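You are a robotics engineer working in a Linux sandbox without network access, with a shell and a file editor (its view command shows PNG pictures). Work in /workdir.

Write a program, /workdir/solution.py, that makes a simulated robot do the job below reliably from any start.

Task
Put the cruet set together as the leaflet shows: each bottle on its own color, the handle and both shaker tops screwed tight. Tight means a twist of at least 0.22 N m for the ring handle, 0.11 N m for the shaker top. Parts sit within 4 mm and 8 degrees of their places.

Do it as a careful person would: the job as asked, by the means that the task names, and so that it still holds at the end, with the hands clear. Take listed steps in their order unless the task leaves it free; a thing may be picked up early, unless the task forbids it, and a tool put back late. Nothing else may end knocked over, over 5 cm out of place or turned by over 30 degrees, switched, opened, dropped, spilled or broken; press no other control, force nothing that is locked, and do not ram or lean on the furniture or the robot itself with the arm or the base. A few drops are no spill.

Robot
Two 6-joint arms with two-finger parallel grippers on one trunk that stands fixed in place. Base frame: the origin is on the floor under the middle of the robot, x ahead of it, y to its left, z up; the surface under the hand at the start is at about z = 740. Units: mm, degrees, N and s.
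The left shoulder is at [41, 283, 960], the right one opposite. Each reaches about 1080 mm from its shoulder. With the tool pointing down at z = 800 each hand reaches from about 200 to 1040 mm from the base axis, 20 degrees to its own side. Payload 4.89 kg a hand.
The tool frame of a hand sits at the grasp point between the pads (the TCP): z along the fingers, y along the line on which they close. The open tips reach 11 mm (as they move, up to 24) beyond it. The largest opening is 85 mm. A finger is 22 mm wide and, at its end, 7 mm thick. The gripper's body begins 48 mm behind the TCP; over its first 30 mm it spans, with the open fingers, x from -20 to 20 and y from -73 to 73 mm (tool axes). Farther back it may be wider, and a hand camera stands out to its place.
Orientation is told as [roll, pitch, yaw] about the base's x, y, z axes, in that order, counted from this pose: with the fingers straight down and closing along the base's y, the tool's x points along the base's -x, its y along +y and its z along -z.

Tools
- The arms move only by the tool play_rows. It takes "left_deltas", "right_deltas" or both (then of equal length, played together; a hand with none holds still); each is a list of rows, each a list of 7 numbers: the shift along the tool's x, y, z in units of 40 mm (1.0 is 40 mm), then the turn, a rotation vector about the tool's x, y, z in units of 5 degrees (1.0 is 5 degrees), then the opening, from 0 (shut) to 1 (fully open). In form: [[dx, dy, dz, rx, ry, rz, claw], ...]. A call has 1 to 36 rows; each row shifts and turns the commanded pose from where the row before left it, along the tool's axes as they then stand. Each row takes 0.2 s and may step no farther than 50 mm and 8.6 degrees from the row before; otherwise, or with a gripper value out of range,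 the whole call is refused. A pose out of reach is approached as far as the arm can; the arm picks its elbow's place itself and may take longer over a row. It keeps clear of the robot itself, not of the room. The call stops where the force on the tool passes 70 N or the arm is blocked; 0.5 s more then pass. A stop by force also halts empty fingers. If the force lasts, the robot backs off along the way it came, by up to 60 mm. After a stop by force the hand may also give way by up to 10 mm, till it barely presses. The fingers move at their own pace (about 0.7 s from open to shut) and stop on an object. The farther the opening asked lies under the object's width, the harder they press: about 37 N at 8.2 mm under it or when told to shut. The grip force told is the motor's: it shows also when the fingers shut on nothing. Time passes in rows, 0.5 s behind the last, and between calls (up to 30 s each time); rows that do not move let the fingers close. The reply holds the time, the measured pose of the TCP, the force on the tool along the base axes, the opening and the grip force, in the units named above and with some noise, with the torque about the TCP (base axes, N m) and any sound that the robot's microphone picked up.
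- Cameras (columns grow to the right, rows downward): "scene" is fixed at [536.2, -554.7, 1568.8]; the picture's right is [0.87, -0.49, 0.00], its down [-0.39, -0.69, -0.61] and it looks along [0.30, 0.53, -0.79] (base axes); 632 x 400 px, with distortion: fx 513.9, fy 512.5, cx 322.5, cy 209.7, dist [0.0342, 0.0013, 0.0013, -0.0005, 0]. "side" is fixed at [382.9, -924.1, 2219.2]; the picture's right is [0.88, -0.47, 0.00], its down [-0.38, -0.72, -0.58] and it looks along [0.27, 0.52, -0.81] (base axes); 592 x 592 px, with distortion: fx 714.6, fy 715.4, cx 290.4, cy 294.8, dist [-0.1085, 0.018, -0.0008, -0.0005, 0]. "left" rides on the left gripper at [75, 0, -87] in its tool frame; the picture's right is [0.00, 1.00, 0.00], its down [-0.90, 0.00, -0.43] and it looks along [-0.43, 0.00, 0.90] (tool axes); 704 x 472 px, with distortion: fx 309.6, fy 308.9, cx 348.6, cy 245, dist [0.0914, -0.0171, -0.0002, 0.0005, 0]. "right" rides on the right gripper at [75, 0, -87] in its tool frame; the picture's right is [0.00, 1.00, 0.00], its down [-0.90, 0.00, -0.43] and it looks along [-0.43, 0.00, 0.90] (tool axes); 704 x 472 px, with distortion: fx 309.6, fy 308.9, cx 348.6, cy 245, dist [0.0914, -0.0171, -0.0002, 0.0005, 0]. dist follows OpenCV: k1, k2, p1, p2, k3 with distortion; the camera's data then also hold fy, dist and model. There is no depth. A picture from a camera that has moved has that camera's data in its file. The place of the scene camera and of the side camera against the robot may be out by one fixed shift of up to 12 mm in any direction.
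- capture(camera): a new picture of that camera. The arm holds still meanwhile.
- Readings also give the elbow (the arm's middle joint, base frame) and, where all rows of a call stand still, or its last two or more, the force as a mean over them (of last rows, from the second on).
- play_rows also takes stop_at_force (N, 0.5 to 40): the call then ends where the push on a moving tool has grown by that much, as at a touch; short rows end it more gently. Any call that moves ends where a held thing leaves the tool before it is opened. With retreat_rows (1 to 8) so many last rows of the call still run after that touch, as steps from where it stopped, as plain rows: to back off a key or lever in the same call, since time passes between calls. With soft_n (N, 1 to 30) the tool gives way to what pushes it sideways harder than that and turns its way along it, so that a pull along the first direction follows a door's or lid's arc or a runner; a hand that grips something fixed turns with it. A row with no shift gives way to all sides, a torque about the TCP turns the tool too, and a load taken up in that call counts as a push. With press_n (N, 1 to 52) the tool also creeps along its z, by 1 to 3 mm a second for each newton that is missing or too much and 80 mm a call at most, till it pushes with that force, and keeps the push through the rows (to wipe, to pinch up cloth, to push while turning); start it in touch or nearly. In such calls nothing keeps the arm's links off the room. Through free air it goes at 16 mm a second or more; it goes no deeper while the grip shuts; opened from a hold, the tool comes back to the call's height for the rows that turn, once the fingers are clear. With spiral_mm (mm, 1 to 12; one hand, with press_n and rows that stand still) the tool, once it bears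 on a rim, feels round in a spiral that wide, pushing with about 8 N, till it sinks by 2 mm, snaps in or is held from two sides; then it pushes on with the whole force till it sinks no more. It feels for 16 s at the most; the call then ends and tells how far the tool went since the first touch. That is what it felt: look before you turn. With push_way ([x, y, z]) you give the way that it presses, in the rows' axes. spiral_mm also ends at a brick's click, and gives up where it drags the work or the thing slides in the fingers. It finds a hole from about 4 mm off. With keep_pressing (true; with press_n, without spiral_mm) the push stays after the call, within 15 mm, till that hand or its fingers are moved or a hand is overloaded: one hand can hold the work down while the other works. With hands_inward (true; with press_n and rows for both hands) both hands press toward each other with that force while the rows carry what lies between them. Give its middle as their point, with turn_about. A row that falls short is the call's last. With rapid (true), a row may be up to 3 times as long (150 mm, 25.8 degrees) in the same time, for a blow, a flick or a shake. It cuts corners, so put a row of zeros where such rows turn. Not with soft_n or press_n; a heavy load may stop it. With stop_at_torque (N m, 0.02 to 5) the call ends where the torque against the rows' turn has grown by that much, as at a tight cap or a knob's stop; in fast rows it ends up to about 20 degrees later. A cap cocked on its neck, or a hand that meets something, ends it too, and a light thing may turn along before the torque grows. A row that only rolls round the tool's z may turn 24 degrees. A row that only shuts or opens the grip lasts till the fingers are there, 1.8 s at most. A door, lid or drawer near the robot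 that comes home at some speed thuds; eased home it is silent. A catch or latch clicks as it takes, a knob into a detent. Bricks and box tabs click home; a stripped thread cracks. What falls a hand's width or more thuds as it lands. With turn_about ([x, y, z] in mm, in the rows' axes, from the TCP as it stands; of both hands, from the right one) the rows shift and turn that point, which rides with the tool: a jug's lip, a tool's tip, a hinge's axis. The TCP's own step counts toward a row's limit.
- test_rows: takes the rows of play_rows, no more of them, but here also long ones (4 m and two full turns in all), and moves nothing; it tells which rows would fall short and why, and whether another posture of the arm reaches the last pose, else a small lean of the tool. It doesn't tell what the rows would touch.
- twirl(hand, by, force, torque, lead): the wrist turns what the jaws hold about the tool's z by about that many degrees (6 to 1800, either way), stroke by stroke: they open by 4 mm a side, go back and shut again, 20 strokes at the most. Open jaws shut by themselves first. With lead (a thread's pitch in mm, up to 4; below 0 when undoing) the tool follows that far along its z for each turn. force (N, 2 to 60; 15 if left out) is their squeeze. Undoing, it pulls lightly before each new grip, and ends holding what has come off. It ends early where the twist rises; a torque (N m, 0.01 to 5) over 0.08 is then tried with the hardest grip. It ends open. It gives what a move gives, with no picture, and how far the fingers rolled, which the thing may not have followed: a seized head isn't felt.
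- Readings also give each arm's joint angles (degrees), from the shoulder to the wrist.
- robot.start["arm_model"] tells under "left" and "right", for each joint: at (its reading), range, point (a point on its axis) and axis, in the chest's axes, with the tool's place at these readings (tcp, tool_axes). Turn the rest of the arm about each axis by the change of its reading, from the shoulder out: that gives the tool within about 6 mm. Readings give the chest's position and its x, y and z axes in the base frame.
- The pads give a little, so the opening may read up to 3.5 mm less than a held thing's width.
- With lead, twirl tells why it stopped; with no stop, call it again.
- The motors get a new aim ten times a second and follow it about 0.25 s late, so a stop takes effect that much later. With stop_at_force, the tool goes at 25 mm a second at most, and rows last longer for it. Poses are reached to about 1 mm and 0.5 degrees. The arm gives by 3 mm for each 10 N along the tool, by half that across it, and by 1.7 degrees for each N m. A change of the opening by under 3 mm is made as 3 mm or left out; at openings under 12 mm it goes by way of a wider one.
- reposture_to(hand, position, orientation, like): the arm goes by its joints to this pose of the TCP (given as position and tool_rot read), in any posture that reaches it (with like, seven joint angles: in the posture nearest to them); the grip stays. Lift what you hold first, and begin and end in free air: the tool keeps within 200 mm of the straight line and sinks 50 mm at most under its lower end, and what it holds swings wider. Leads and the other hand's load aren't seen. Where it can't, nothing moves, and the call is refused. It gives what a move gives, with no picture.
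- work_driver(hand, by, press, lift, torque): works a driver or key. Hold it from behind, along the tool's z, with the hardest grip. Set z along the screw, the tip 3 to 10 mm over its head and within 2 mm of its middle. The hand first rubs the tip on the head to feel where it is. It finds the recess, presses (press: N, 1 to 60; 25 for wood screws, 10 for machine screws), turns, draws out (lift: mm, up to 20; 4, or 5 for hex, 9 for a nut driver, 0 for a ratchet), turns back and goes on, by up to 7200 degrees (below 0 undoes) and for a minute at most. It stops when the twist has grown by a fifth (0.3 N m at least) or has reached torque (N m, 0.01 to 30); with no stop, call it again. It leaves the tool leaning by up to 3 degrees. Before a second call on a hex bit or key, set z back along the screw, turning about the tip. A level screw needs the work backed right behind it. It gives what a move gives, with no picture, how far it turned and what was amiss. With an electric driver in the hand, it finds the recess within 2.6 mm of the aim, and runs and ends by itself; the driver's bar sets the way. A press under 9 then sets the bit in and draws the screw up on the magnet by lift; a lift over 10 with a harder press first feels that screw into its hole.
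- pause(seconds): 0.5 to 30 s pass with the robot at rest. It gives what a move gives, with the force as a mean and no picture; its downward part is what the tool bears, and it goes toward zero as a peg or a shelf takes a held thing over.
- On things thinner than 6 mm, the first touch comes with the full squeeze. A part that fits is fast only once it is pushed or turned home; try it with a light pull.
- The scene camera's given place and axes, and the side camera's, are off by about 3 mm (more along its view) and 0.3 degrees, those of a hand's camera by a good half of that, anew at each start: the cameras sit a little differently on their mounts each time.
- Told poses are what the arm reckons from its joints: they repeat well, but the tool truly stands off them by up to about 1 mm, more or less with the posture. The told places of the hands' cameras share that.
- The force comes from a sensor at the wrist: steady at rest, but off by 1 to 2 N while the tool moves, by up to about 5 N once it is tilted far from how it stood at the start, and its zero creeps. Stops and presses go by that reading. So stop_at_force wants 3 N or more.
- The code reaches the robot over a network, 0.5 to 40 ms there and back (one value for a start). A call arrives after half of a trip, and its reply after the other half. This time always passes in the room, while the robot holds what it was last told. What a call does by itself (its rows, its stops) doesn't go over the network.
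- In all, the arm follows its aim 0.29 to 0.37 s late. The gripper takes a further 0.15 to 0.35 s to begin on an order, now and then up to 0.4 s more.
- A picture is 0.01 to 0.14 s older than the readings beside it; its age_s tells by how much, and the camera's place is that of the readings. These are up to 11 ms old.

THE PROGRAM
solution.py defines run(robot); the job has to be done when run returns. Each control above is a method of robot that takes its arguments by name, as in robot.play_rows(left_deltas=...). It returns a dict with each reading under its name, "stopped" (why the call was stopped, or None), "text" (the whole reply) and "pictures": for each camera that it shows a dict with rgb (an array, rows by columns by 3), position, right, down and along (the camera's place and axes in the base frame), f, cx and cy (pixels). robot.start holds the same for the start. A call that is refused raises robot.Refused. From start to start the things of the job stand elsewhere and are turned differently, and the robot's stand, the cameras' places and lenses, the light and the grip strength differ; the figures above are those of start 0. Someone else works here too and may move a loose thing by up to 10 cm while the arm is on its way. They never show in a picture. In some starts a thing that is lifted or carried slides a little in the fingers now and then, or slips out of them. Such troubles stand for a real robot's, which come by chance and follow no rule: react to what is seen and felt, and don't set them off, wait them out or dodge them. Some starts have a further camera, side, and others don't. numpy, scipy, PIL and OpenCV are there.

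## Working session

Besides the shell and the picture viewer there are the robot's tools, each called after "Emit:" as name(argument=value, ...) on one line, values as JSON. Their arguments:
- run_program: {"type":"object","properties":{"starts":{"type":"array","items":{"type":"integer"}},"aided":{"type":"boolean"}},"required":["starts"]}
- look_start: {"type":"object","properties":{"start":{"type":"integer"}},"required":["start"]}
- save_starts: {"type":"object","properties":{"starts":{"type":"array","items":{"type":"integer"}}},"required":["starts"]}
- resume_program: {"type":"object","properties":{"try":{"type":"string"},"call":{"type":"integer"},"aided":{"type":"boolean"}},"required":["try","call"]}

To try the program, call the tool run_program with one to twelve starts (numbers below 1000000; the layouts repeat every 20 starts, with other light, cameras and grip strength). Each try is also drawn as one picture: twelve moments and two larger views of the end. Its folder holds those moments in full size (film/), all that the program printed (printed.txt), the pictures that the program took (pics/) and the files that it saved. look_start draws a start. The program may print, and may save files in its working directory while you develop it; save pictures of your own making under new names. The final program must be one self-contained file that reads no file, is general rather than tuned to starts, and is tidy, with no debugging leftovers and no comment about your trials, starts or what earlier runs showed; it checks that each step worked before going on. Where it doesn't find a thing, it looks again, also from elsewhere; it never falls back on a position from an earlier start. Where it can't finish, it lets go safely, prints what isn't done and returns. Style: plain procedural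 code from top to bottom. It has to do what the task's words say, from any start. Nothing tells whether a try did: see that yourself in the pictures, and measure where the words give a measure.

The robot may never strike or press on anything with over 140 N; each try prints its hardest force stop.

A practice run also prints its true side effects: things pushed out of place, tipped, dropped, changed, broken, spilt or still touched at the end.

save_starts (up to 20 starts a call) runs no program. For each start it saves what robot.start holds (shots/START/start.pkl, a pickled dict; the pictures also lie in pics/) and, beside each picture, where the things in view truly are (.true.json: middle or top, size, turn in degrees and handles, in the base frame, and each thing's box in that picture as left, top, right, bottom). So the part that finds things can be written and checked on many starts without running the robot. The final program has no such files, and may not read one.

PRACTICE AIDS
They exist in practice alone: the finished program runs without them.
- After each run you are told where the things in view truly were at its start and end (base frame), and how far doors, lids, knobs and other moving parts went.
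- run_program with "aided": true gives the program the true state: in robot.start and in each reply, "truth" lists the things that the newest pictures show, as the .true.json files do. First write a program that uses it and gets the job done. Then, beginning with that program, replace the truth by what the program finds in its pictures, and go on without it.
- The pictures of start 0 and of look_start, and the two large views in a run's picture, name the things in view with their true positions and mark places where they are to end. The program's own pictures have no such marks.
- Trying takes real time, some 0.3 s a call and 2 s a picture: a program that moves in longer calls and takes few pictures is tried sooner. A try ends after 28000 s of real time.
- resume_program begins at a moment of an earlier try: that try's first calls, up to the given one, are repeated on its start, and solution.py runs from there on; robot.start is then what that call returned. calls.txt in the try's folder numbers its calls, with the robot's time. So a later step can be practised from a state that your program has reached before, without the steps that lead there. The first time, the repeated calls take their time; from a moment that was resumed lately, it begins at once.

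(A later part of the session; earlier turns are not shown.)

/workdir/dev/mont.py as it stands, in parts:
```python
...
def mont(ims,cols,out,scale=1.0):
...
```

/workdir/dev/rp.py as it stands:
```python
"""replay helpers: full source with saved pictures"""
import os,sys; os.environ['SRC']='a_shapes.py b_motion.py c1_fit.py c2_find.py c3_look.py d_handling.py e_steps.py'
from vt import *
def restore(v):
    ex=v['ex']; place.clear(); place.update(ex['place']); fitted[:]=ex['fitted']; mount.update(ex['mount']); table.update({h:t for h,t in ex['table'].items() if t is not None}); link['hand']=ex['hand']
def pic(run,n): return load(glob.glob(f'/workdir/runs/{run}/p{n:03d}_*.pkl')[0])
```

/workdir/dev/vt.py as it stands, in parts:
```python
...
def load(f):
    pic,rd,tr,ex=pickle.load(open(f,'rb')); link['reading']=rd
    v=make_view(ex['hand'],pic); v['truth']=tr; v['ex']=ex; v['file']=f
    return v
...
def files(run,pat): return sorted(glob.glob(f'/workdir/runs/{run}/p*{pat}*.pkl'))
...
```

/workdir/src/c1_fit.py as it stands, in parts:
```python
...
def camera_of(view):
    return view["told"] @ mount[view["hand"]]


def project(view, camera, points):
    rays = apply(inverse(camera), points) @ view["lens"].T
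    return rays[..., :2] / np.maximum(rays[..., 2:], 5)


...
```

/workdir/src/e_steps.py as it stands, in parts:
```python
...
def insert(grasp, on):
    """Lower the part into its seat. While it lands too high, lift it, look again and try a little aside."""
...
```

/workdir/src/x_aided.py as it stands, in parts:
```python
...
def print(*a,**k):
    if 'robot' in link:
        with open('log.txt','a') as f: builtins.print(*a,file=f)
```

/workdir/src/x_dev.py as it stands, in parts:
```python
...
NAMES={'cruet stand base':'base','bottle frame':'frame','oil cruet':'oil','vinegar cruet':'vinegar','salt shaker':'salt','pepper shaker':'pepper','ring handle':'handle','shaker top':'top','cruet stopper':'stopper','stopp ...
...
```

Emit:
run_program(starts=[13,14,15,16,17,18,39,20,22,25,26,27], aided=true)

```text
start 13: the program ran to its end; ended at 1108 s after 690 calls; force stops 0; side effects: cr top on the floor; picture: runs/019_start13/film.png
truly, at the start (base frame, mm): cruet stand base middle [709.0, 22.0, 782.0], turned -163.0 degrees; bottle frame middle [727.0, 242.0, 750.0], turned 130.0 degrees; oil cruet middle [569.0, -213.0, 790.0], turned 84.0 degrees; cruet stopper middle [865.0, 328.0, 760.0], turned 31.0 degrees; vinegar cruet middle [864.0, -20.0, 790.0], turned -19.0 degrees; cruet stopper middle [960.0, 270.0, 760.0], turned 172.0 degrees; salt shaker middle [844.0, 75.0, 779.0], turned -39.0 degrees; pepper shaker middle [869.0, -260.0, 779.0], turned 24.0 degrees; ring handle middle [920.0, 171.0, 749.0], turned 107.0 degrees; shaker top middle [929.0, 73.0, 751.0], turned 134.0 degrees; shaker top middle [636.0, -129.0, 751.0], turned 178.0 degrees
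truly, at the end (base frame, mm): cruet stand base middle [642.0, 29.0, 782.0], turned 150.0 degrees; bottle frame middle [642.0, 29.0, 800.0], turned 62.0 degrees; oil cruet middle [655.0, -17.0, 802.0], turned 61.0 degrees; cruet stopper middle [865.0, 328.0, 760.0], turned 31.0 degrees; vinegar cruet middle [596.0, 16.0, 802.0], turned -29.0 degrees; cruet stopper middle [960.0, 270.0, 760.0], turned 172.0 degrees; salt shaker middle [688.0, 43.0, 791.0], turned 150.0 degrees; pepper shaker middle [629.0, 76.0, 791.0], turned 61.0 degrees; ring handle middle [642.0, 29.0, 853.0], turned 150.0 degrees; shaker top middle [688.0, 43.0, 829.0], turned 178.0 degrees; shaker top middle [663.0, -557.0, 11.0], turned -75.0 degrees
Not done: the pepper shaker's top screwed tight; the oil cruet's stopper; the vinegar cruet's stopper

start 14: the program ran to its end; ended at 1388 s after 821 calls; force stops 0; side effects: none; picture: runs/019_start14/film.png
truly, at the start (base frame, mm): cruet stand base middle [849.0, 65.0, 782.0], turned -174.0 degrees; bottle frame middle [628.0, 220.0, 750.0], turned -73.0 degrees; oil cruet middle [958.0, -273.0, 790.0], turned 38.0 degrees; cruet stopper middle [758.0, 517.0, 760.0], turned 49.0 degrees; vinegar cruet middle [879.0, -282.0, 790.0], turned 86.0 degrees; cruet stopper middle [815.0, 333.0, 760.0], turned 60.0 degrees; salt shaker middle [808.0, -118.0, 779.0], turned 29.0 degrees; pepper shaker middle [601.0, 57.0, 779.0], turned 78.0 degrees; ring handle middle [848.0, 244.0, 749.0], turned -93.0 degrees; shaker top middle [744.0, -190.0, 751.0], turned -65.0 degrees; shaker top middle [961.0, -61.0, 751.0], turned -41.0 degrees
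truly, at the end (base frame, mm): cruet stand base middle [582.0, -140.0, 782.0], turned 150.0 degrees; bottle frame middle [581.0, -140.0, 800.0], turned -121.0 degrees; oil cruet middle [593.0, -187.0, 802.0], turned 59.0 degrees; cruet stopper middle [693.0, 54.0, 750.0], turned 111.0 degrees; vinegar cruet middle [535.0, -153.0, 802.0], turned 149.0 degrees; cruet stopper middle [593.0, -187.0, 858.0], turned -4.0 degrees; salt shaker middle [628.0, -128.0, 791.0], turned 56.0 degrees; pepper shaker middle [569.0, -94.0, 791.0], turned -122.0 degrees; ring handle middle [582.0, -140.0, 853.0], turned -30.0 degrees; shaker top middle [628.0, -128.0, 829.0], turned -68.0 degrees; shaker top middle [569.0, -94.0, 829.0], turned -71.0 degrees
Not done: the vinegar cruet's stopper

start 15: the program ran to its end; ended at 1121 s after 688 calls; force stops 0; side effects: none; picture: runs/019_start15/film.png
truly, at the start (base frame, mm): cruet stand base middle [882.0, 59.0, 782.0], turned 168.0 degrees; bottle frame middle [625.0, 258.0, 750.0], turned 96.0 degrees; oil cruet middle [796.0, -229.0, 790.0], turned -70.0 degrees; cruet stopper middle [941.0, 409.0, 760.0], turned 115.0 degrees; vinegar cruet middle [902.0, -90.0, 790.0], turned 153.0 degrees; cruet stopper middle [845.0, 360.0, 760.0], turned 15.0 degrees; salt shaker middle [860.0, -267.0, 779.0], turned -93.0 degrees; pepper shaker middle [739.0, -47.0, 779.0], turned 65.0 degrees; ring handle middle [863.0, 254.0, 749.0], turned 33.0 degrees; shaker top middle [588.0, -147.0, 751.0], turned 82.0 degrees; shaker top middle [930.0, -179.0, 751.0], turned 49.0 degrees
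truly, at the end (base frame, mm): cruet stand base middle [572.0, 52.0, 782.0], turned 150.0 degrees; bottle frame middle [572.0, 52.0, 800.0], turned 60.0 degrees; oil cruet middle [584.0, 4.0, 802.0], turned -31.0 degrees; cruet stopper middle [941.0, 409.0, 760.0], turned 115.0 degrees; vinegar cruet middle [526.0, 39.0, 802.0], turned -120.0 degrees; cruet stopper middle [845.0, 360.0, 760.0], turned 15.0 degrees; salt shaker middle [618.0, 64.0, 791.0], turned -34.0 degrees; pepper shaker middle [559.0, 98.0, 791.0], turned 150.0 degrees; ring handle middle [572.0, 52.0, 853.0], turned -31.0 degrees; shaker top middle [618.0, 64.0, 829.0], turned 92.0 degrees; shaker top middle [607.0, -114.0, 755.0], turned 157.0 degrees
Not done: the pepper shaker's top screwed tight; the oil cruet's stopper; the vinegar cruet's stopper

start 16: the program ran to its end; ended at 1310 s after 806 calls; force stops 0; side effects: none; picture: runs/019_start16/film.png
truly, at the start (base frame, mm): cruet stand base middle [658.0, 22.0, 782.0], turned -78.0 degrees; bottle frame middle [785.0, 210.0, 750.0], turned -107.0 degrees; oil cruet middle [876.0, 80.0, 790.0], turned 113.0 degrees; cruet stopper middle [972.0, 87.0, 760.0], turned 123.0 degrees; vinegar cruet middle [959.0, -10.0, 790.0], turned -2.0 degrees; cruet stopper middle [934.0, 275.0, 760.0], turned -130.0 degrees; salt shaker middle [788.0, 35.0, 779.0], turned -48.0 degrees; pepper shaker middle [972.0, -413.0, 779.0], turned 54.0 degrees; ring handle middle [905.0, -108.0, 749.0], turned 163.0 degrees; shaker top middle [893.0, -215.0, 751.0], turned -59.0 degrees; shaker top middle [640.0, -146.0, 751.0], turned -65.0 degrees; stopper holder middle [820.0, 350.0, 751.0], turned -90.0 degrees
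truly, at the end (base frame, mm): cruet stand base middle [591.0, 1.0, 782.0], turned -120.0 degrees; bottle frame middle [592.0, 0.0, 800.0], turned -120.0 degrees; oil cruet middle [638.0, 13.0, 802.0], turned 149.0 degrees; cruet stopper middle [638.0, 13.0, 858.0], turned 110.0 degrees; vinegar cruet middle [603.0, -45.0, 802.0], turned 60.0 degrees; cruet stopper middle [604.0, -45.0, 858.0], turned -2.0 degrees; salt shaker middle [580.0, 47.0, 791.0], turned 58.0 degrees; pepper shaker middle [545.0, -13.0, 791.0], turned 150.0 degrees; ring handle middle [591.0, 1.0, 853.0], turned 138.0 degrees; shaker top middle [545.0, -13.0, 829.0], turned 39.0 degrees; shaker top middle [580.0, 47.0, 829.0], turned -111.0 degrees
The cruet set is together.

start 17: the program ran to its end; ended at 1523 s after 936 calls; force stops 0; side effects: none; picture: runs/019_start17/film.png
truly, at the start (base frame, mm): cruet stand base middle [833.0, 105.0, 782.0], turned -90.0 degrees; bottle frame middle [719.0, 291.0, 750.0], turned 68.0 degrees; oil cruet middle [724.0, -228.0, 790.0], turned -31.0 degrees; cruet stopper middle [918.0, 416.0, 760.0], turned 166.0 degrees; vinegar cruet middle [670.0, 77.0, 790.0], turned -34.0 degrees; cruet stopper middle [795.0, 541.0, 760.0], turned 158.0 degrees; salt shaker middle [806.0, -51.0, 779.0], turned -103.0 degrees; pepper shaker middle [936.0, -43.0, 779.0], turned -126.0 degrees; ring handle middle [895.0, 307.0, 749.0], turned 142.0 degrees; shaker top middle [823.0, -204.0, 751.0], turned 54.0 degrees; shaker top middle [664.0, -34.0, 751.0], turned -156.0 degrees; stopper holder middle [820.0, 450.0, 751.0], turned -90.0 degrees
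truly, at the end (base frame, mm): cruet stand base middle [571.0, -160.0, 782.0], turned -135.0 degrees; bottle frame middle [571.0, -161.0, 800.0], turned 45.0 degrees; oil cruet middle [619.0, -161.0, 802.0], turned 45.0 degrees; cruet stopper middle [620.0, -162.0, 858.0], turned 149.0 degrees; vinegar cruet middle [571.0, -208.0, 802.0], turned -46.0 degrees; cruet stopper middle [703.0, -7.0, 750.0], turned 103.0 degrees; salt shaker middle [571.0, -112.0, 791.0], turned -49.0 degrees; pepper shaker middle [523.0, -160.0, 791.0], turned -139.0 degrees; ring handle middle [571.0, -160.0, 853.0], turned 123.0 degrees; shaker top middle [523.0, -160.0, 829.0], turned 168.0 degrees; shaker top middle [571.0, -112.0, 829.0], turned -101.0 degrees
Not done: the vinegar cruet's stopper

start 18: the program ran to its end; ended at 1379 s after 873 calls; force stops 0; side effects: none; picture: runs/019_start18/film.png
truly, at the start (base frame, mm): cruet stand base middle [828.0, 216.0, 782.0], turned 20.0 degrees; bottle frame middle [614.0, 340.0, 750.0], turned 15.0 degrees; oil cruet middle [943.0, 71.0, 790.0], turned 33.0 degrees; cruet stopper middle [959.0, 288.0, 760.0], turned 27.0 degrees; vinegar cruet middle [725.0, -119.0, 790.0], turned -31.0 degrees; cruet stopper middle [673.0, 78.0, 760.0], turned 73.0 degrees; salt shaker middle [829.0, -194.0, 779.0], turned 153.0 degrees; pepper shaker middle [979.0, -101.0, 779.0], turned -13.0 degrees; ring handle middle [937.0, 407.0, 749.0], turned -80.0 degrees; shaker top middle [806.0, -113.0, 751.0], turned 57.0 degrees; shaker top middle [759.0, 29.0, 751.0], turned 65.0 degrees; stopper holder middle [820.0, 450.0, 751.0], turned -90.0 degrees
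truly, at the end (base frame, mm): cruet stand base middle [570.0, -30.0, 782.0], turned -30.0 degrees; bottle frame middle [570.0, -30.0, 800.0], turned -30.0 degrees; oil cruet middle [557.0, 16.0, 802.0], turned 60.0 degrees; cruet stopper middle [558.0, 16.0, 858.0], turned -24.0 degrees; vinegar cruet middle [617.0, -19.0, 802.0], turned 60.0 degrees; cruet stopper middle [617.0, -18.0, 858.0], turned 76.0 degrees; salt shaker middle [524.0, -43.0, 791.0], turned 149.0 degrees; pepper shaker middle [583.0, -77.0, 791.0], turned -30.0 degrees; ring handle middle [570.0, -30.0, 853.0], turned 16.0 degrees; shaker top middle [583.0, -77.0, 829.0], turned 132.0 degrees; shaker top middle [524.0, -43.0, 829.0], turned 35.0 degrees
The cruet set is together.

start 39: the program ran to its end; ended at 1499 s after 968 calls; force stops 0; side effects: none; picture: runs/019_start39/film.png
truly, at the start (base frame, mm): cruet stand base middle [876.0, 57.0, 782.0], turned -82.0 degrees; bottle frame middle [623.0, 216.0, 750.0], turned 2.0 degrees; oil cruet middle [749.0, -201.0, 790.0], turned 12.0 degrees; cruet stopper middle [878.0, 395.0, 760.0], turned -164.0 degrees; vinegar cruet middle [684.0, 5.0, 790.0], turned -62.0 degrees; cruet stopper middle [949.0, 474.0, 760.0], turned 111.0 degrees; salt shaker middle [700.0, -265.0, 779.0], turned -18.0 degrees; pepper shaker middle [808.0, -311.0, 779.0], turned 131.0 degrees; ring handle middle [900.0, 207.0, 749.0], turned -156.0 degrees; shaker top middle [989.0, -371.0, 751.0], turned -96.0 degrees; shaker top middle [895.0, -130.0, 751.0], turned 167.0 degrees
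truly, at the end (base frame, mm): cruet stand base middle [572.0, -139.0, 782.0], turned -136.0 degrees; bottle frame middle [572.0, -138.0, 800.0], turned 46.0 degrees; oil cruet middle [620.0, -139.0, 802.0], turned 45.0 degrees; cruet stopper middle [620.0, -139.0, 858.0], turned 88.0 degrees; vinegar cruet middle [572.0, -187.0, 802.0], turned 136.0 degrees; cruet stopper middle [918.0, 503.0, 750.0], turned 50.0 degrees; salt shaker middle [572.0, -90.0, 791.0], turned -46.0 degrees; pepper shaker middle [524.0, -139.0, 791.0], turned 132.0 degrees; ring handle middle [572.0, -139.0, 853.0], turned -44.0 degrees; shaker top middle [524.0, -139.0, 829.0], turned -83.0 degrees; shaker top middle [572.0, -90.0, 829.0], turned 175.0 degrees
Not done: the vinegar cruet's stopper

start 20: the program ran to its end; ended at 1354 s after 822 calls; force stops 0; side effects: none; picture: runs/019_start20/film.png
truly, at the start (base frame, mm): cruet stand base middle [868.0, 26.0, 782.0], turned 155.0 degrees; bottle frame middle [779.0, 239.0, 750.0], turned -106.0 degrees; oil cruet middle [801.0, -121.0, 790.0], turned -145.0 degrees; cruet stopper middle [863.0, 486.0, 760.0], turned 53.0 degrees; vinegar cruet middle [927.0, -230.0, 790.0], turned 51.0 degrees; cruet stopper middle [693.0, 439.0, 760.0], turned 51.0 degrees; salt shaker middle [689.0, -225.0, 779.0], turned 149.0 degrees; pepper shaker middle [803.0, -344.0, 779.0], turned 147.0 degrees; ring handle middle [1026.0, -2.0, 749.0], turned 107.0 degrees; shaker top middle [874.0, -124.0, 751.0], turned 136.0 degrees; shaker top middle [733.0, 38.0, 751.0], turned 60.0 degrees; stopper holder middle [870.0, 400.0, 751.0], turned -90.0 degrees
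truly, at the end (base frame, mm): cruet stand base middle [580.0, -51.0, 782.0], turned 150.0 degrees; bottle frame middle [580.0, -52.0, 800.0], turned -120.0 degrees; oil cruet middle [592.0, -99.0, 802.0], turned 150.0 degrees; cruet stopper middle [535.0, -64.0, 858.0], turned 141.0 degrees; vinegar cruet middle [535.0, -64.0, 802.0], turned 150.0 degrees; cruet stopper middle [592.0, -99.0, 859.0], turned -13.0 degrees; salt shaker middle [627.0, -39.0, 791.0], turned 146.0 degrees; pepper shaker middle [567.0, -5.0, 791.0], turned 150.0 degrees; ring handle middle [580.0, -51.0, 853.0], turned -162.0 degrees; shaker top middle [567.0, -5.0, 829.0], turned -110.0 degrees; shaker top middle [627.0, -39.0, 829.0], turned 42.0 degrees
The cruet set is together.

start 22: the program ran to its end; ended at 887 s after 540 calls; force stops 0; side effects: none; picture: runs/019_start22/film.png
truly, at the start (base frame, mm): cruet stand base middle [663.0, 71.0, 782.0], turned -17.0 degrees; bottle frame middle [828.0, 269.0, 750.0], turned -5.0 degrees; oil cruet middle [832.0, -242.0, 790.0], turned 111.0 degrees; cruet stopper middle [929.0, 532.0, 760.0], turned 4.0 degrees; vinegar cruet middle [631.0, -192.0, 790.0], turned 108.0 degrees; cruet stopper middle [856.0, 100.0, 760.0], turned -140.0 degrees; salt shaker middle [938.0, 201.0, 779.0], turned -176.0 degrees; pepper shaker middle [873.0, -55.0, 779.0], turned -116.0 degrees; ring handle middle [612.0, 460.0, 749.0], turned 2.0 degrees; shaker top middle [884.0, 21.0, 751.0], turned -9.0 degrees; shaker top middle [955.0, -165.0, 751.0], turned 156.0 degrees
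truly, at the end (base frame, mm): cruet stand base middle [663.0, 71.0, 782.0], turned -17.0 degrees; bottle frame middle [664.0, 71.0, 800.0], turned -17.0 degrees; oil cruet middle [640.0, 113.0, 802.0], turned 73.0 degrees; cruet stopper middle [929.0, 532.0, 760.0], turned 4.0 degrees; vinegar cruet middle [706.0, 94.0, 802.0], turned 73.0 degrees; cruet stopper middle [856.0, 100.0, 760.0], turned -140.0 degrees; salt shaker middle [621.0, 49.0, 791.0], turned -110.0 degrees; pepper shaker middle [687.0, 28.0, 791.0], turned -17.0 degrees; ring handle middle [663.0, 71.0, 853.0], turned 152.0 degrees; shaker top middle [466.0, 185.0, 755.0], turned -3.0 degrees; shaker top middle [621.0, 49.0, 829.0], turned -177.0 degrees
Not done: the pepper shaker's top screwed tight; the oil cruet's stopper; the vinegar cruet's stopper

start 25: the program ran to its end; ended at 976 s after 592 calls; force stops 0; side effects: none; picture: runs/019_start25/film.png
truly, at the start (base frame, mm): cruet stand base middle [856.0, -83.0, 782.0], turned -171.0 degrees; bottle frame middle [894.0, 97.0, 750.0], turned 14.0 degrees; oil cruet middle [645.0, -227.0, 790.0], turned 79.0 degrees; cruet stopper middle [779.0, 131.0, 760.0], turned -41.0 degrees; vinegar cruet middle [882.0, -421.0, 790.0], turned -135.0 degrees; cruet stopper middle [881.0, 288.0, 760.0], turned 109.0 degrees; salt shaker middle [636.0, -139.0, 779.0], turned 108.0 degrees; pepper shaker middle [837.0, -263.0, 779.0], turned 159.0 degrees; ring handle middle [827.0, 381.0, 749.0], turned -96.0 degrees; shaker top middle [673.0, -285.0, 751.0], turned -11.0 degrees; shaker top middle [818.0, -326.0, 751.0], turned 120.0 degrees; stopper holder middle [820.0, 250.0, 751.0], turned -90.0 degrees
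truly, at the end (base frame, mm): cruet stand base middle [651.0, 60.0, 782.0], turned -150.0 degrees; bottle frame middle [651.0, 59.0, 800.0], turned -60.0 degrees; oil cruet middle [696.0, 47.0, 802.0], turned 119.0 degrees; cruet stopper middle [779.0, 131.0, 760.0], turned -41.0 degrees; vinegar cruet middle [637.0, 13.0, 802.0], turned -61.0 degrees; cruet stopper middle [881.0, 288.0, 760.0], turned 109.0 degrees; salt shaker middle [663.0, 106.0, 791.0], turned 116.0 degrees; pepper shaker middle [603.0, 72.0, 791.0], turned -150.0 degrees; ring handle middle [651.0, 60.0, 853.0], turned 149.0 degrees; shaker top middle [663.0, 106.0, 829.0], turned 43.0 degrees; shaker top middle [885.0, -213.0, 755.0], turned -58.0 degrees
Not done: the pepper shaker's top screwed tight; the oil cruet's stopper; the vinegar cruet's stopper

start 26: the program ran to its end; ended at 1299 s after 848 calls; force stops 0; side effects: none; picture: runs/019_start26/film.png
truly, at the start (base frame, mm): cruet stand base middle [686.0, -49.0, 782.0], turned 2.0 degrees; bottle frame middle [736.0, 169.0, 750.0], turned 11.0 degrees; oil cruet middle [781.0, -211.0, 790.0], turned -127.0 degrees; cruet stopper middle [960.0, 255.0, 760.0], turned -27.0 degrees; vinegar cruet middle [815.0, -137.0, 790.0], turned 164.0 degrees; cruet stopper middle [881.0, 430.0, 760.0], turned 55.0 degrees; salt shaker middle [841.0, -18.0, 779.0], turned -131.0 degrees; pepper shaker middle [810.0, -288.0, 779.0], turned -125.0 degrees; ring handle middle [882.0, 121.0, 749.0], turned -169.0 degrees; shaker top middle [851.0, -201.0, 751.0], turned -9.0 degrees; shaker top middle [960.0, -110.0, 751.0], turned -121.0 degrees; stopper holder middle [820.0, 350.0, 751.0], turned -90.0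 degrees
truly, at the end (base frame, mm): cruet stand base middle [640.0, -40.0, 782.0], turned -30.0 degrees; bottle frame middle [640.0, -40.0, 800.0], turned 59.0 degrees; oil cruet middle [628.0, 6.0, 802.0], turned -31.0 degrees; cruet stopper middle [686.0, -27.0, 858.0], turned 30.0 degrees; vinegar cruet middle [685.0, -27.0, 802.0], turned 149.0 degrees; cruet stopper middle [629.0, 6.0, 858.0], turned -111.0 degrees; salt shaker middle [593.0, -52.0, 791.0], turned -124.0 degrees; pepper shaker middle [653.0, -86.0, 791.0], turned -31.0 degrees; ring handle middle [640.0, -40.0, 853.0], turned -38.0 degrees; shaker top middle [653.0, -86.0, 829.0], turned 64.0 degrees; shaker top middle [593.0, -52.0, 829.0], turned -110.0 degrees
The cruet set is together.

start 27: the program ran to its end; ended at 998 s after 572 calls; force stops 0; side effects: none; picture: runs/019_start27/film.png
truly, at the start (base frame, mm): cruet stand base middle [914.0, 207.0, 782.0], turned -103.0 degrees; bottle frame middle [672.0, 348.0, 750.0], turned 49.0 degrees; oil cruet middle [773.0, 174.0, 790.0], turned -30.0 degrees; cruet stopper middle [659.0, 474.0, 760.0], turned 26.0 degrees; vinegar cruet middle [847.0, -52.0, 790.0], turned 7.0 degrees; cruet stopper middle [921.0, 385.0, 760.0], turned -162.0 degrees; salt shaker middle [792.0, 107.0, 779.0], turned -84.0 degrees; pepper shaker middle [712.0, 84.0, 779.0], turned 150.0 degrees; ring handle middle [918.0, 61.0, 749.0], turned -177.0 degrees; shaker top middle [598.0, -147.0, 751.0], turned -129.0 degrees; shaker top middle [751.0, -61.0, 751.0], turned -34.0 degrees; stopper holder middle [820.0, 500.0, 751.0], turned -90.0 degrees
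truly, at the end (base frame, mm): cruet stand base middle [569.0, 160.0, 782.0], turned -105.0 degrees; bottle frame middle [569.0, 160.0, 800.0], turned -14.0 degrees; oil cruet middle [611.0, 184.0, 802.0], turned 78.0 degrees; cruet stopper middle [659.0, 474.0, 760.0], turned 26.0 degrees; vinegar cruet middle [594.0, 118.0, 802.0], turned 167.0 degrees; cruet stopper middle [921.0, 385.0, 760.0], turned -162.0 degrees; salt shaker middle [545.0, 201.0, 791.0], turned 73.0 degrees; pepper shaker middle [528.0, 136.0, 791.0], turned 76.0 degrees; ring handle middle [569.0, 160.0, 853.0], turned -15.0 degrees; shaker top middle [625.0, 69.0, 755.0], turned -153.0 degrees; shaker top middle [545.0, 201.0, 829.0], turned -67.0 degrees
Not done: the pepper shaker's top screwed tight; the oil cruet's stopper; the vinegar cruet's stopper
```

```bash
cd /workdir; for s in 13 14 15 17; do echo "== $s"; grep -E "DROP|lose|locate|set_out|push_clear|put_down|plan_fitting|!!|False" runs/019_start$s/log.txt | awk '/DROP (top|stopper)/{f=1} f' | grep -vE "locate (oil|pepper|vinegar|base|frame|salt|holder|handle) " | cut -c1-170 | head -48; done
```

```text
== 13
757 DROP top1 [638.0, -82.0, 912.0] 112
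758   !! left None ['heard: thud'] [637.7, -82.1, 912.0] 38.7
760 insert ('top1', False) 
760 lose ('top1', [638.0, -82.0, 912.0]) 
761   !! left None ['heard: thud, thud'] [637.7, -82.1, 912.0] 43.2
763 put_down ('top1', False, [540.0, -110.0, 740.0], 0) 
775 locate top1 None   
804 locate top1 [929.0, 74.0, 740.0] err[0.0, 0.5, 0.0] lean 0/0 0:0.61*0.67 
804 locate top2 None  0:0.39*0.18 0:0.33*0.20 0:0.34*0.15 
804 locate stopper1 [866.0, 329.0, 740.0] err[0.6, 0.9, 0.5] lean 0/0 0:0.65*0.51 0:0.62*0.45 
804 locate stopper2 [961.0, 270.0, 740.0] err[0.7, 0.2, 0.5] lean 0/0 0:0.62*0.45 
846 locate top1 [929.0, 74.0, 740.0] err[0.1, 0.6, 0.0] lean 0/0 0:0.61*0.64 
846 locate top2 None  90:0.43*0.16 0:0.36*0.16 180:0.28*0.20 
846 locate stopper1 [866.0, 329.0, 740.0] err[0.7, 0.6, 0.5] lean 0/0 0:0.66*0.52 0:0.61*0.44 
846 locate stopper2 [961.0, 270.0, 740.0] err[0.6, 0.1, 0.5] lean 0/0 0:0.61*0.44 
846 plan_fitting ('top1', 'none') 
892 put_down ('top1', True, [730.0, 170.0, 740.0], 0) 
892 set_out ('top1', True) 
1050 locate top2 None  0:0.33*0.20 0:0.40*0.15 0:0.34*0.15 
1050 locate stopper1 [866.0, 329.0, 740.0] err[0.5, 0.8, 0.5] lean 0/0 0:0.62*0.49 0:0.61*0.45 
1050 locate stopper2 [961.0, 270.0, 740.0] err[0.6, 0.1, 0.5] lean 0/0 0:0.61*0.45 
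1092 locate top2 None  90:0.43*0.16 90:0.43*0.16 0:0.36*0.17 
1092 locate stopper1 [866.0, 329.0, 740.0] err[0.7, 0.6, 0.5] lean 0/0 0:0.66*0.50 0:0.60*0.47 
1092 locate stopper2 [961.0, 270.0, 740.0] err[0.6, 0.1, 0.5] lean 0/0 0:0.60*0.47 
== 14
906 DROP top2 [740.0, -200.0, 924.0] 169
908   !! right None ['heard: thud'] [739.6, -198.1, 923.6] 38.9
909 insert ('top2', False) 
909 lose ('top2', [740.0, -200.0, 924.0]) 
912 put_down ('top2', False, [740.0, -200.0, 740.0], 0) 
924 locate top2 [682.0, -113.0, 762.0]  180:0.64*0.46 0:0.77*0.31 90:0.85*0.18 
924 plan_fitting ('top2', 'none') 
973 lose ('top2', [705.0, -51.0, 762.0]) 
973 push_clear ('top2', True) cpu25
973 set_out ('top2', True) cpu69
986 locate top2 [691.0, -94.0, 762.0]  180:0.71*0.54 0:0.85*0.34 90:0.84*0.22 
986 plan_fitting ('top2', 'none') 
1040 put_down ('top2', True, [740.0, -200.0, 754.0], 90) 
1040 set_out ('top2', True) cpu18
1040 plan_fitting ('top2', 'none') 
1080 put_down ('top2', True, [740.0, -200.0, 740.0], 0) 
1080 set_out ('top2', True) 
1284 DROP stopper2 [622.0, 12.0, 936.0] 157
1285   !! left None ['heard: thud'] [618.9, 13.3, 937.9] 31.0
1287 insert ('stopper2', False) 
1287 lose ('stopper2', [622.0, 12.0, 936.0]) 
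1290 put_down ('stopper2', False, [630.0, 20.0, 740.0], 0) 
1303 locate stopper2 None  90:0.45*0.25 90:0.40*0.16 0:0.52*0.12 
1334 locate stopper2 None  90:0.45*0.19 90:0.38*0.15 90:0.37*0.12 
1378 locate stopper2 None  90:0.43*0.25 90:0.37*0.11 90:0.37*0.11 
== 15
826 DROP top2 [539.0, -120.0, 927.0] 174
827   !! right None ['heard: thud'] [538.9, -119.0, 927.5] 38.8
828 insert ('top2', False) 
828 lose ('top2', [539.0, -120.0, 927.0]) 
831 put_down ('top2', False, [540.0, -120.0, 740.0], 0) 
843 locate top2 None  0:0.67*0.18 90:0.67*0.11 180:0.50*0.13 
876 locate top2 [608.0, -111.0, 740.0] err[4.9, 12.7, -15.0] lean 0/90 0:0.60*0.21 90:0.64*0.15 0:0.51*0.16 
876 locate stopper1 [939.0, 408.0, 740.0] err[-1.6, -0.9, 0.5] lean 0/0 0:0.68*0.53 0:0.70*0.48 
876 locate stopper2 [844.0, 360.0, 740.0] err[-0.5, -0.0, 0.5] lean 0/0 0:0.70*0.48 
896 lose ('top2', [608.0, -111.0, 740.0]) 
896 pick_up ('top2', 'right', False, 'tilt', 0, 'cost', 8.9, 'w', 49.0) 
907 locate top2 [606.0, -110.0, 740.0] err[3.4, 13.6, -15.0] lean 0/90 0:0.64*0.21 90:0.63*0.19 180:0.47*0.15 
916 lose ('top2', [606.0, -110.0, 740.0]) 
916 pick_up ('top2', 'right', False, 'tilt', 0, 'cost', 8.9, 'w', 49.0) 
928 locate top2 [606.0, -111.0, 740.0] err[3.5, 13.6, -15.0] lean 0/90 0:0.63*0.22 90:0.63*0.13 180:0.47*0.15 
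937 lose ('top2', [606.0, -111.0, 740.0]) 
937 pick_up ('top2', 'right', False, 'tilt', 0, 'cost', 8.9, 'w', 49.0) 
948 locate top2 [606.0, -110.0, 740.0] err[3.5, 13.6, -15.0] lean 0/90 0:0.63*0.21 90:0.64*0.14 180:0.47*0.15 
958 lose ('top2', [606.0, -110.0, 740.0]) 
958 pick_up ('top2', 'right', False, 'tilt', 0, 'cost', 8.9, 'w', 49.0) 
969 locate top2 [606.0, -111.0, 740.0] err[3.5, 13.5, -15.0] lean 0/90 0:0.63*0.21 90:0.63*0.13 180:0.47*0.15 
978 lose ('top2', [606.0, -111.0, 740.0]) 
978 pick_up ('top2', 'right', False, 'tilt', 0, 'cost', 8.9, 'w', 49.0) 
989 locate top2 [606.0, -110.0, 740.0] err[3.3, 13.7, -15.0] lean 0/90 0:0.63*0.22 90:0.64*0.14 180:0.47*0.15 
998 lose ('top2', [606.0, -110.0, 740.0]) 
998 pick_up ('top2', 'right', False, 'tilt', 0, 'cost', 8.9, 'w', 49.0) 
1009 locate top2 [606.0, -111.0, 740.0] err[3.4, 13.1, -15.0] lean 0/90 0:0.63*0.21 90:0.64*0.13 180:0.47*0.14 
1018 lose ('top2', [606.0, -111.0, 740.0]) 
1018 pick_up ('top2', 'right', False, 'tilt', 0, 'cost', 8.9, 'w', 49.0) 
1029 locate top2 [606.0, -111.0, 740.0] err[3.5, 13.5, -15.0] lean 0/90 0:0.64*0.21 90:0.64*0.13 180:0.47*0.17 
1038 lose ('top2', [606.0, -111.0, 740.0]) 
1038 pick_up ('top2', 'right', False, 'tilt', 0, 'cost', 8.9, 'w', 49.0) 
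1049 locate top2 [606.0, -111.0, 740.0] err[3.5, 13.5, -15.0] lean 0/90 0:0.63*0.22 90:0.64*0.14 180:0.47*0.16 
1058 lose ('top2', [606.0, -111.0, 740.0]) 
1058 pick_up ('top2', 'right', False, 'tilt', 0, 'cost', 8.9, 'w', 49.0) 
1069 locate top2 [606.0, -111.0, 740.0] err[3.5, 13.5, -15.0] lean 0/90 0:0.63*0.22 90:0.64*0.14 180:0.47*0.16 
1078 lose ('top2', [606.0, -111.0, 740.0]) 
1078 pick_up ('top2', 'right', False, 'tilt', 0, 'cost', 8.9, 'w', 49.0) 
1089 locate top2 [606.0, -111.0, 740.0] err[3.4, 13.6, -15.0] lean 0/90 0:0.64*0.20 90:0.64*0.14 180:0.47*0.15 
1098 lose ('top2', [606.0, -111.0, 740.0]) 
1098 pick_up ('top2', 'right', False, 'tilt', 0, 'cost', 8.9, 'w', 49.0) 
1109 locate top2 [606.0, -111.0, 740.0] err[3.5, 13.4, -15.0] lean 0/90 0:0.63*0.21 90:0.64*0.13 180:0.47*0.15 
1118 lose ('top2', [606.0, -111.0, 740.0]) 
1118 pick_up ('top2', 'right', False, 'tilt', 0, 'cost', 8.9, 'w', 49.0) 
== 17
736 DROP top1 [682.0, -179.0, 912.0] 112
737   !! right None ['heard: thud'] [682.9, -178.9, 911.8] 38.7
739 insert ('top1', False) 
739 lose ('top1', [682.0, -179.0, 912.0]) 
742 put_down ('top1', False, [740.0, -220.0, 740.0], 0) 
754 locate top1 [854.0, -282.0, 762.0] err[1.3, 0.2, 0.0] lean 180/180 180:0.58*0.61 0:0.82*0.36 90:0.76*0.18 
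754 plan_fitting ('top1', 'none') 
797 put_down ('top1', True, [770.0, -300.0, 754.0], 90) 
797 set_out ('top1', True) cpu10
797 plan_fitting ('top1', 'none') 
835 put_down ('top1', True, [770.0, -300.0, 740.0], 0) 
835 set_out ('top1', True) 
857   !! right stopped in row 12 (right hand): the held thing left the tool; the comm ['heard: thud'] [676.7, -209.6, 940.2] 0.0
857 insert ('top1', False) 
857 lose ('top1', [677.0, -210.0, 940.0]) 
861 put_down ('top1', False, [720.0, -250.0, 740.0], 0) 
874 locate top1 None   
908 locate top1 [664.0, -34.0, 740.0]  0:0.61*0.59 180:0.56*0.58 0:0.69*0.44 
908 locate top2 [917.0, -213.0, 762.0]  180:0.56*0.58 0:0.69*0.44 90:0.76*0.20 
908 locate stopper1 [918.0, 415.0, 740.0]  0:0.72*0.48 0:0.72*0.40 
908 locate stopper2 [794.0, 541.0, 740.0]  0:0.72*0.40 0:0.49*0.06 
1065 plan_fitting ('top2', 'none') 
1110 put_down ('top2', True, [760.0, -260.0, 754.0], 90) 
1110 set_out ('top2', True) cpu14
1110 plan_fitting ('top2', 'none') 
1149 put_down ('top2', True, [760.0, -260.0, 740.0], 0) 
1149 set_out ('top2', True) 
1358 DROP stopper2 [618.0, -13.0, 915.0] 155
1360   !! left None ['heard: thud'] [617.1, -13.5, 913.9] 31.7
1361 insert ('stopper2', False) 
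1361 lose ('stopper2', [618.0, -13.0, 915.0]) 
1364 put_down ('stopper2', False, [620.0, 10.0, 740.0], 0) 
1377 locate stopper2 None  90:0.42*0.23 0:0.48*0.15 90:0.38*0.16 
1409 locate stopper2 [724.0, -1.0, 750.0] err[40.6, 10.4, 1.5] lean 90/87 90:0.40*0.30 90:0.34*0.15 90:0.36*0.10 
1409 plan_fitting ('stopper2', 'none') 
1425 lose ('stopper2', [724.0, -1.0, 750.0]) 
1425 pick_up ('stopper2', 'left', False, 'tilt', 42, 'cost', 18.1, 'w', 41.6) 
1425 set_out ('stopper2', True) 
1438 locate stopper2 None  90:0.40*0.30 0:0.48*0.21 90:0.31*0.14 
1469 locate stopper2 None  90:0.41*0.29 0:0.42*0.14 90:0.37*0.12 
1511 locate stopper2 None  90:0.41*0.29 90:0.37*0.16 0:0.28*0.19 
```

```bash
cd /workdir; for s in 39 22 25 27; do echo "== $s"; grep -E "DROP|lose|locate|set_out|push_clear|put_down|plan_fitting|!!|False" runs/019_start$s/log.txt | awk '/DROP (top|stopper)/{f=1} f' | grep -E "DROP|locate|pick_up|put_down|push" | grep -vE "locate (oil|pepper|vinegar|base|frame|salt|holder|handle) |lean 0/0" | cut -c1-150 | head -14; done; echo; grep -h -A12 -E "DROP (oil|pepper|vinegar|salt|handle|frame)" runs/019_*/log.txt | grep -E "locate|push_clear" | cut -c1-150
```

```text
== 39
704 DROP top1 [731.0, -134.0, 927.0] 159
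710 put_down ('top1', False, [740.0, -200.0, 740.0], 0) 
722 locate top1 [845.0, -157.0, 762.0] err[-0.2, 0.8, 0.0] lean 180/180 180:0.71*0.49 0:0.83*0.29 90:0.84*0.18 
765 put_down ('top1', True, [740.0, -200.0, 754.0], 90) 
801 put_down ('top1', True, [740.0, -200.0, 740.0], 0) 
975 put_down ('top2', True, [780.0, -410.0, 740.0], 0) 
1133 pick_up ('stopper1', 'left', False, 'tilt', 0, 'cost', 7.9, 'w', 41.3) 
1144 locate stopper1 [932.0, 487.0, 750.0] err[29.7, -28.8, 1.5] lean 90/87 90:0.47*0.29 90:0.43*0.17 0:0.50*0.12 
1151 pick_up ('stopper1', 'left', False, 'tilt', 42, 'cost', 18.0, 'w', 40.2) 
1162 locate stopper1 [932.0, 487.0, 750.0] err[29.8, -28.8, 1.5] lean 90/87 90:0.46*0.27 0:0.50*0.13 90:0.38*0.13 
1169 pick_up ('stopper1', 'left', False, 'tilt', 42, 'cost', 18.0, 'w', 41.3) 
1179 locate stopper1 [932.0, 487.0, 750.0] err[29.7, -28.9, 1.5] lean 90/87 90:0.45*0.27 0:0.49*0.12 90:0.37*0.13 
1186 pick_up ('stopper1', 'left', False, 'tilt', 42, 'cost', 18.0, 'w', 40.9) 
1197 locate stopper1 [932.0, 487.0, 750.0] err[29.8, -28.8, 1.5] lean 90/87 90:0.46*0.27 0:0.50*0.12 90:0.38*0.13 
== 22
777 DROP top2 [742.0, 205.0, 940.0] 156
783 put_down ('top2', False, [740.0, 220.0, 740.0], 0) 
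795 locate top2 None   
824 locate top2 None  0:0.53*0.21 90:0.52*0.18 90:0.55*0.16 
870 locate top2 None  0:0.53*0.21 90:0.52*0.18 90:0.55*0.16 
== 25
650 DROP top1 [718.0, -59.0, 930.0] 137
656 put_down ('top1', False, [700.0, -100.0, 740.0], 0) 
667 locate top1 None  0:0.59*0.14 90:0.45*0.10 90:0.41*0.10 
701 locate top2 None  0:0.47*0.20 90:0.47*0.15 90:0.43*0.14 
748 locate top2 None  90:0.50*0.20 0:0.49*0.18 90:0.44*0.14 
915 locate top2 None  0:0.48*0.22 90:0.49*0.16 90:0.43*0.15 
960 locate top2 None  0:0.50*0.18 90:0.51*0.16 90:0.43*0.14 
== 27
887 DROP top2 [578.0, 53.0, 938.0] 107
893 put_down ('top2', False, [570.0, -10.0, 740.0], 0) 
905 locate top2 None  0:0.60*0.17 90:0.60*0.13 180:0.45*0.12 
936 locate top2 None  90:0.59*0.19 0:0.61*0.15 0:0.45*0.18 
982 locate top2 None  0:0.62*0.19 90:0.54*0.16 0:0.43*0.18 

183 locate frame [696.0, 239.0, 740.0] err[0.9, 0.4, 0.5] lean 0/0 0:0.85*0.77 
610 locate oil [801.0, -174.0, 758.0] err[-65.6, -27.0, 0.0] lean 90/90 90:0.53*0.42 90:0.50*0.30 0:0.30*0.11 
567 locate oil [720.0, -147.0, 758.0] err[0.1, 70.4, 0.0] lean 90/90 90:0.77*0.45 90:0.74*0.29 0:0.46*0.14 
184 locate frame [745.0, 171.0, 740.0] err[0.4, 0.2, 0.5] lean 0/0 0:0.79*0.72 
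647 locate oil [736.0, -251.0, 758.0] err[23.2, 66.0, 0.0] lean 90/90 90:0.77*0.49 90:0.71*0.29 0:0.40*0.19 
476 locate pepper [795.0, -16.0, 758.0] err[-16.6, -76.5, 0.0] lean 90/90 90:0.64*0.52 90:0.63*0.32 0:0.34*0.13 
238 locate frame [716.0, 151.0, 740.0] err[-1.0, -0.1, 0.5] lean 0/0 0:0.83*0.73 
218 locate handle [687.0, 312.0, 754.0] err[-21.7, -81.7, -0.2] lean 97/97 97:0.63*0.29 97:0.35*0.15 97:0.35*0.15 
244 locate handle [736.0, 281.0, 754.0] err[-1.2, 0.4, -0.2] lean 97/97 97:0.50*0.29 97:0.29*0.15 97:0.29*0.15 
519 locate oil [688.0, -202.0, 758.0] err[93.5, 34.4, 0.0] lean 90/90 90:0.56*0.45 90:0.50*0.36 0:0.34*0.15 
536 locate vinegar [706.0, 111.0, 758.0] err[-41.6, -57.5, 0.0] lean 90/90 90:0.60*0.48 90:0.56*0.25 0:0.31*0.09 
544 locate vinegar [695.0, -70.0, 758.0] err[52.9, 46.2, 0.0] lean 90/90 90:0.71*0.43 90:0.66*0.26 0:0.40*0.15 
```

```bash
cd /workdir; cat dev/mont.py; cat > /tmp/s11.py <<'EOF'
import sys; sys.path.insert(0,'/workdir/dev')
from rp import *
ims=[]
for run,kind in (('019_start15','top'),('019_start25','top'),('019_start27','top'),('019_start14','stopper'),('019_start17','stopper'),('019_start39','stopper')):
    n=0
    for f in files(run,'find'):
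        v=load(f); restore(v)
        ts=[t for t in v['truth'] if NAMES.get(t['name'])==kind and 60<t['tilt']<120]
        if not ts: continue
        t=ts[0]; q=project(v,camera_of(v),np.array(t['centre'],float)).astype(int)
        if n==0: print(run,os.path.basename(f),{k:t[k] for k in t if k not in('box',)})
        a=np.pad(np.clip(v['rgb'],0,255).astype(np.uint8),((40,40),(40,40),(0,0)))[q[1]:q[1]+80,q[0]:q[0]+80,::-1]
        if a.shape[:2]==(80,80): ims.append(cv2.resize(a,None,fx=3,fy=3,interpolation=cv2.INTER_CUBIC)); n+=1
        if n==3: break
mont(ims,6,'m1.png')
EOF
OMP_NUM_THREADS=1 python3 /tmp/s11.py
```

```text
import sys,cv2,numpy as np
def mont(ims,cols,out,scale=1.0):
    ims=[cv2.resize(i,None,fx=scale,fy=scale,interpolation=cv2.INTER_AREA if scale<1 else cv2.INTER_CUBIC) if scale!=1 else i for i in ims]
    h=max(i.shape[0] for i in ims);w=max(i.shape[1] for i in ims)
    rows=(len(ims)+cols-1)//cols
    M=np.zeros((rows*h,cols*w,3),np.uint8)
    for k,i in enumerate(ims):
        if i.ndim==2: i=cv2.cvtColor(i,cv2.COLOR_GRAY2BGR)
        M[k//cols*h:k//cols*h+i.shape[0],k%cols*w:k%cols*w+i.shape[1]]=i
    cv2.imwrite(out,M)
if __name__=='__main__':
    mont([cv2.imread(f) for f in sys.argv[4:]],int(sys.argv[2]),sys.argv[1],float(sys.argv[3]))
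019_start15 p054_find.pkl {'name': 'shaker top', 'centre': [607.0, -114.0, 755.0], 'size': [29.0, 29.0, 22.0], 'yaw': 157.0, 'tilt': 90, 'foot_top_z': [734.0, 775.0]}
019_start25 p050_find.pkl {'name': 'shaker top', 'centre': [885.0, -213.0, 755.0], 'size': [29.0, 29.0, 22.0], 'yaw': -58.0, 'tilt': 90, 'foot_top_z': [736.0, 773.0]}
019_start27 p054_find.pkl {'name': 'shaker top', 'centre': [625.0, 69.0, 755.0], 'size': [29.0, 29.0, 22.0], 'yaw': -153.0, 'tilt': 90, 'foot_top_z': [735.0, 774.0]}
019_start14 p076_find.pkl {'name': 'cruet stopper', 'centre': [693.0, 54.0, 750.0], 'size': [21.0, 21.0, 41.0], 'yaw': 111.0, 'tilt': 87, 'foot_top_z': [736.0, 765.0]}
019_start17 p085_find.pkl {'name': 'cruet stopper', 'centre': [703.0, -7.0, 750.0], 'size': [21.0, 21.0, 41.0], 'yaw': 103.0, 'tilt': 87, 'foot_top_z': [736.0, 765.0]}
019_start39 p071_find.pkl {'name': 'cruet stopper', 'centre': [918.0, 503.0, 750.0], 'size': [21.0, 21.0, 41.0], 'yaw': 50.0, 'tilt': 87, 'foot_top_z': [736.0, 765.0]}
```

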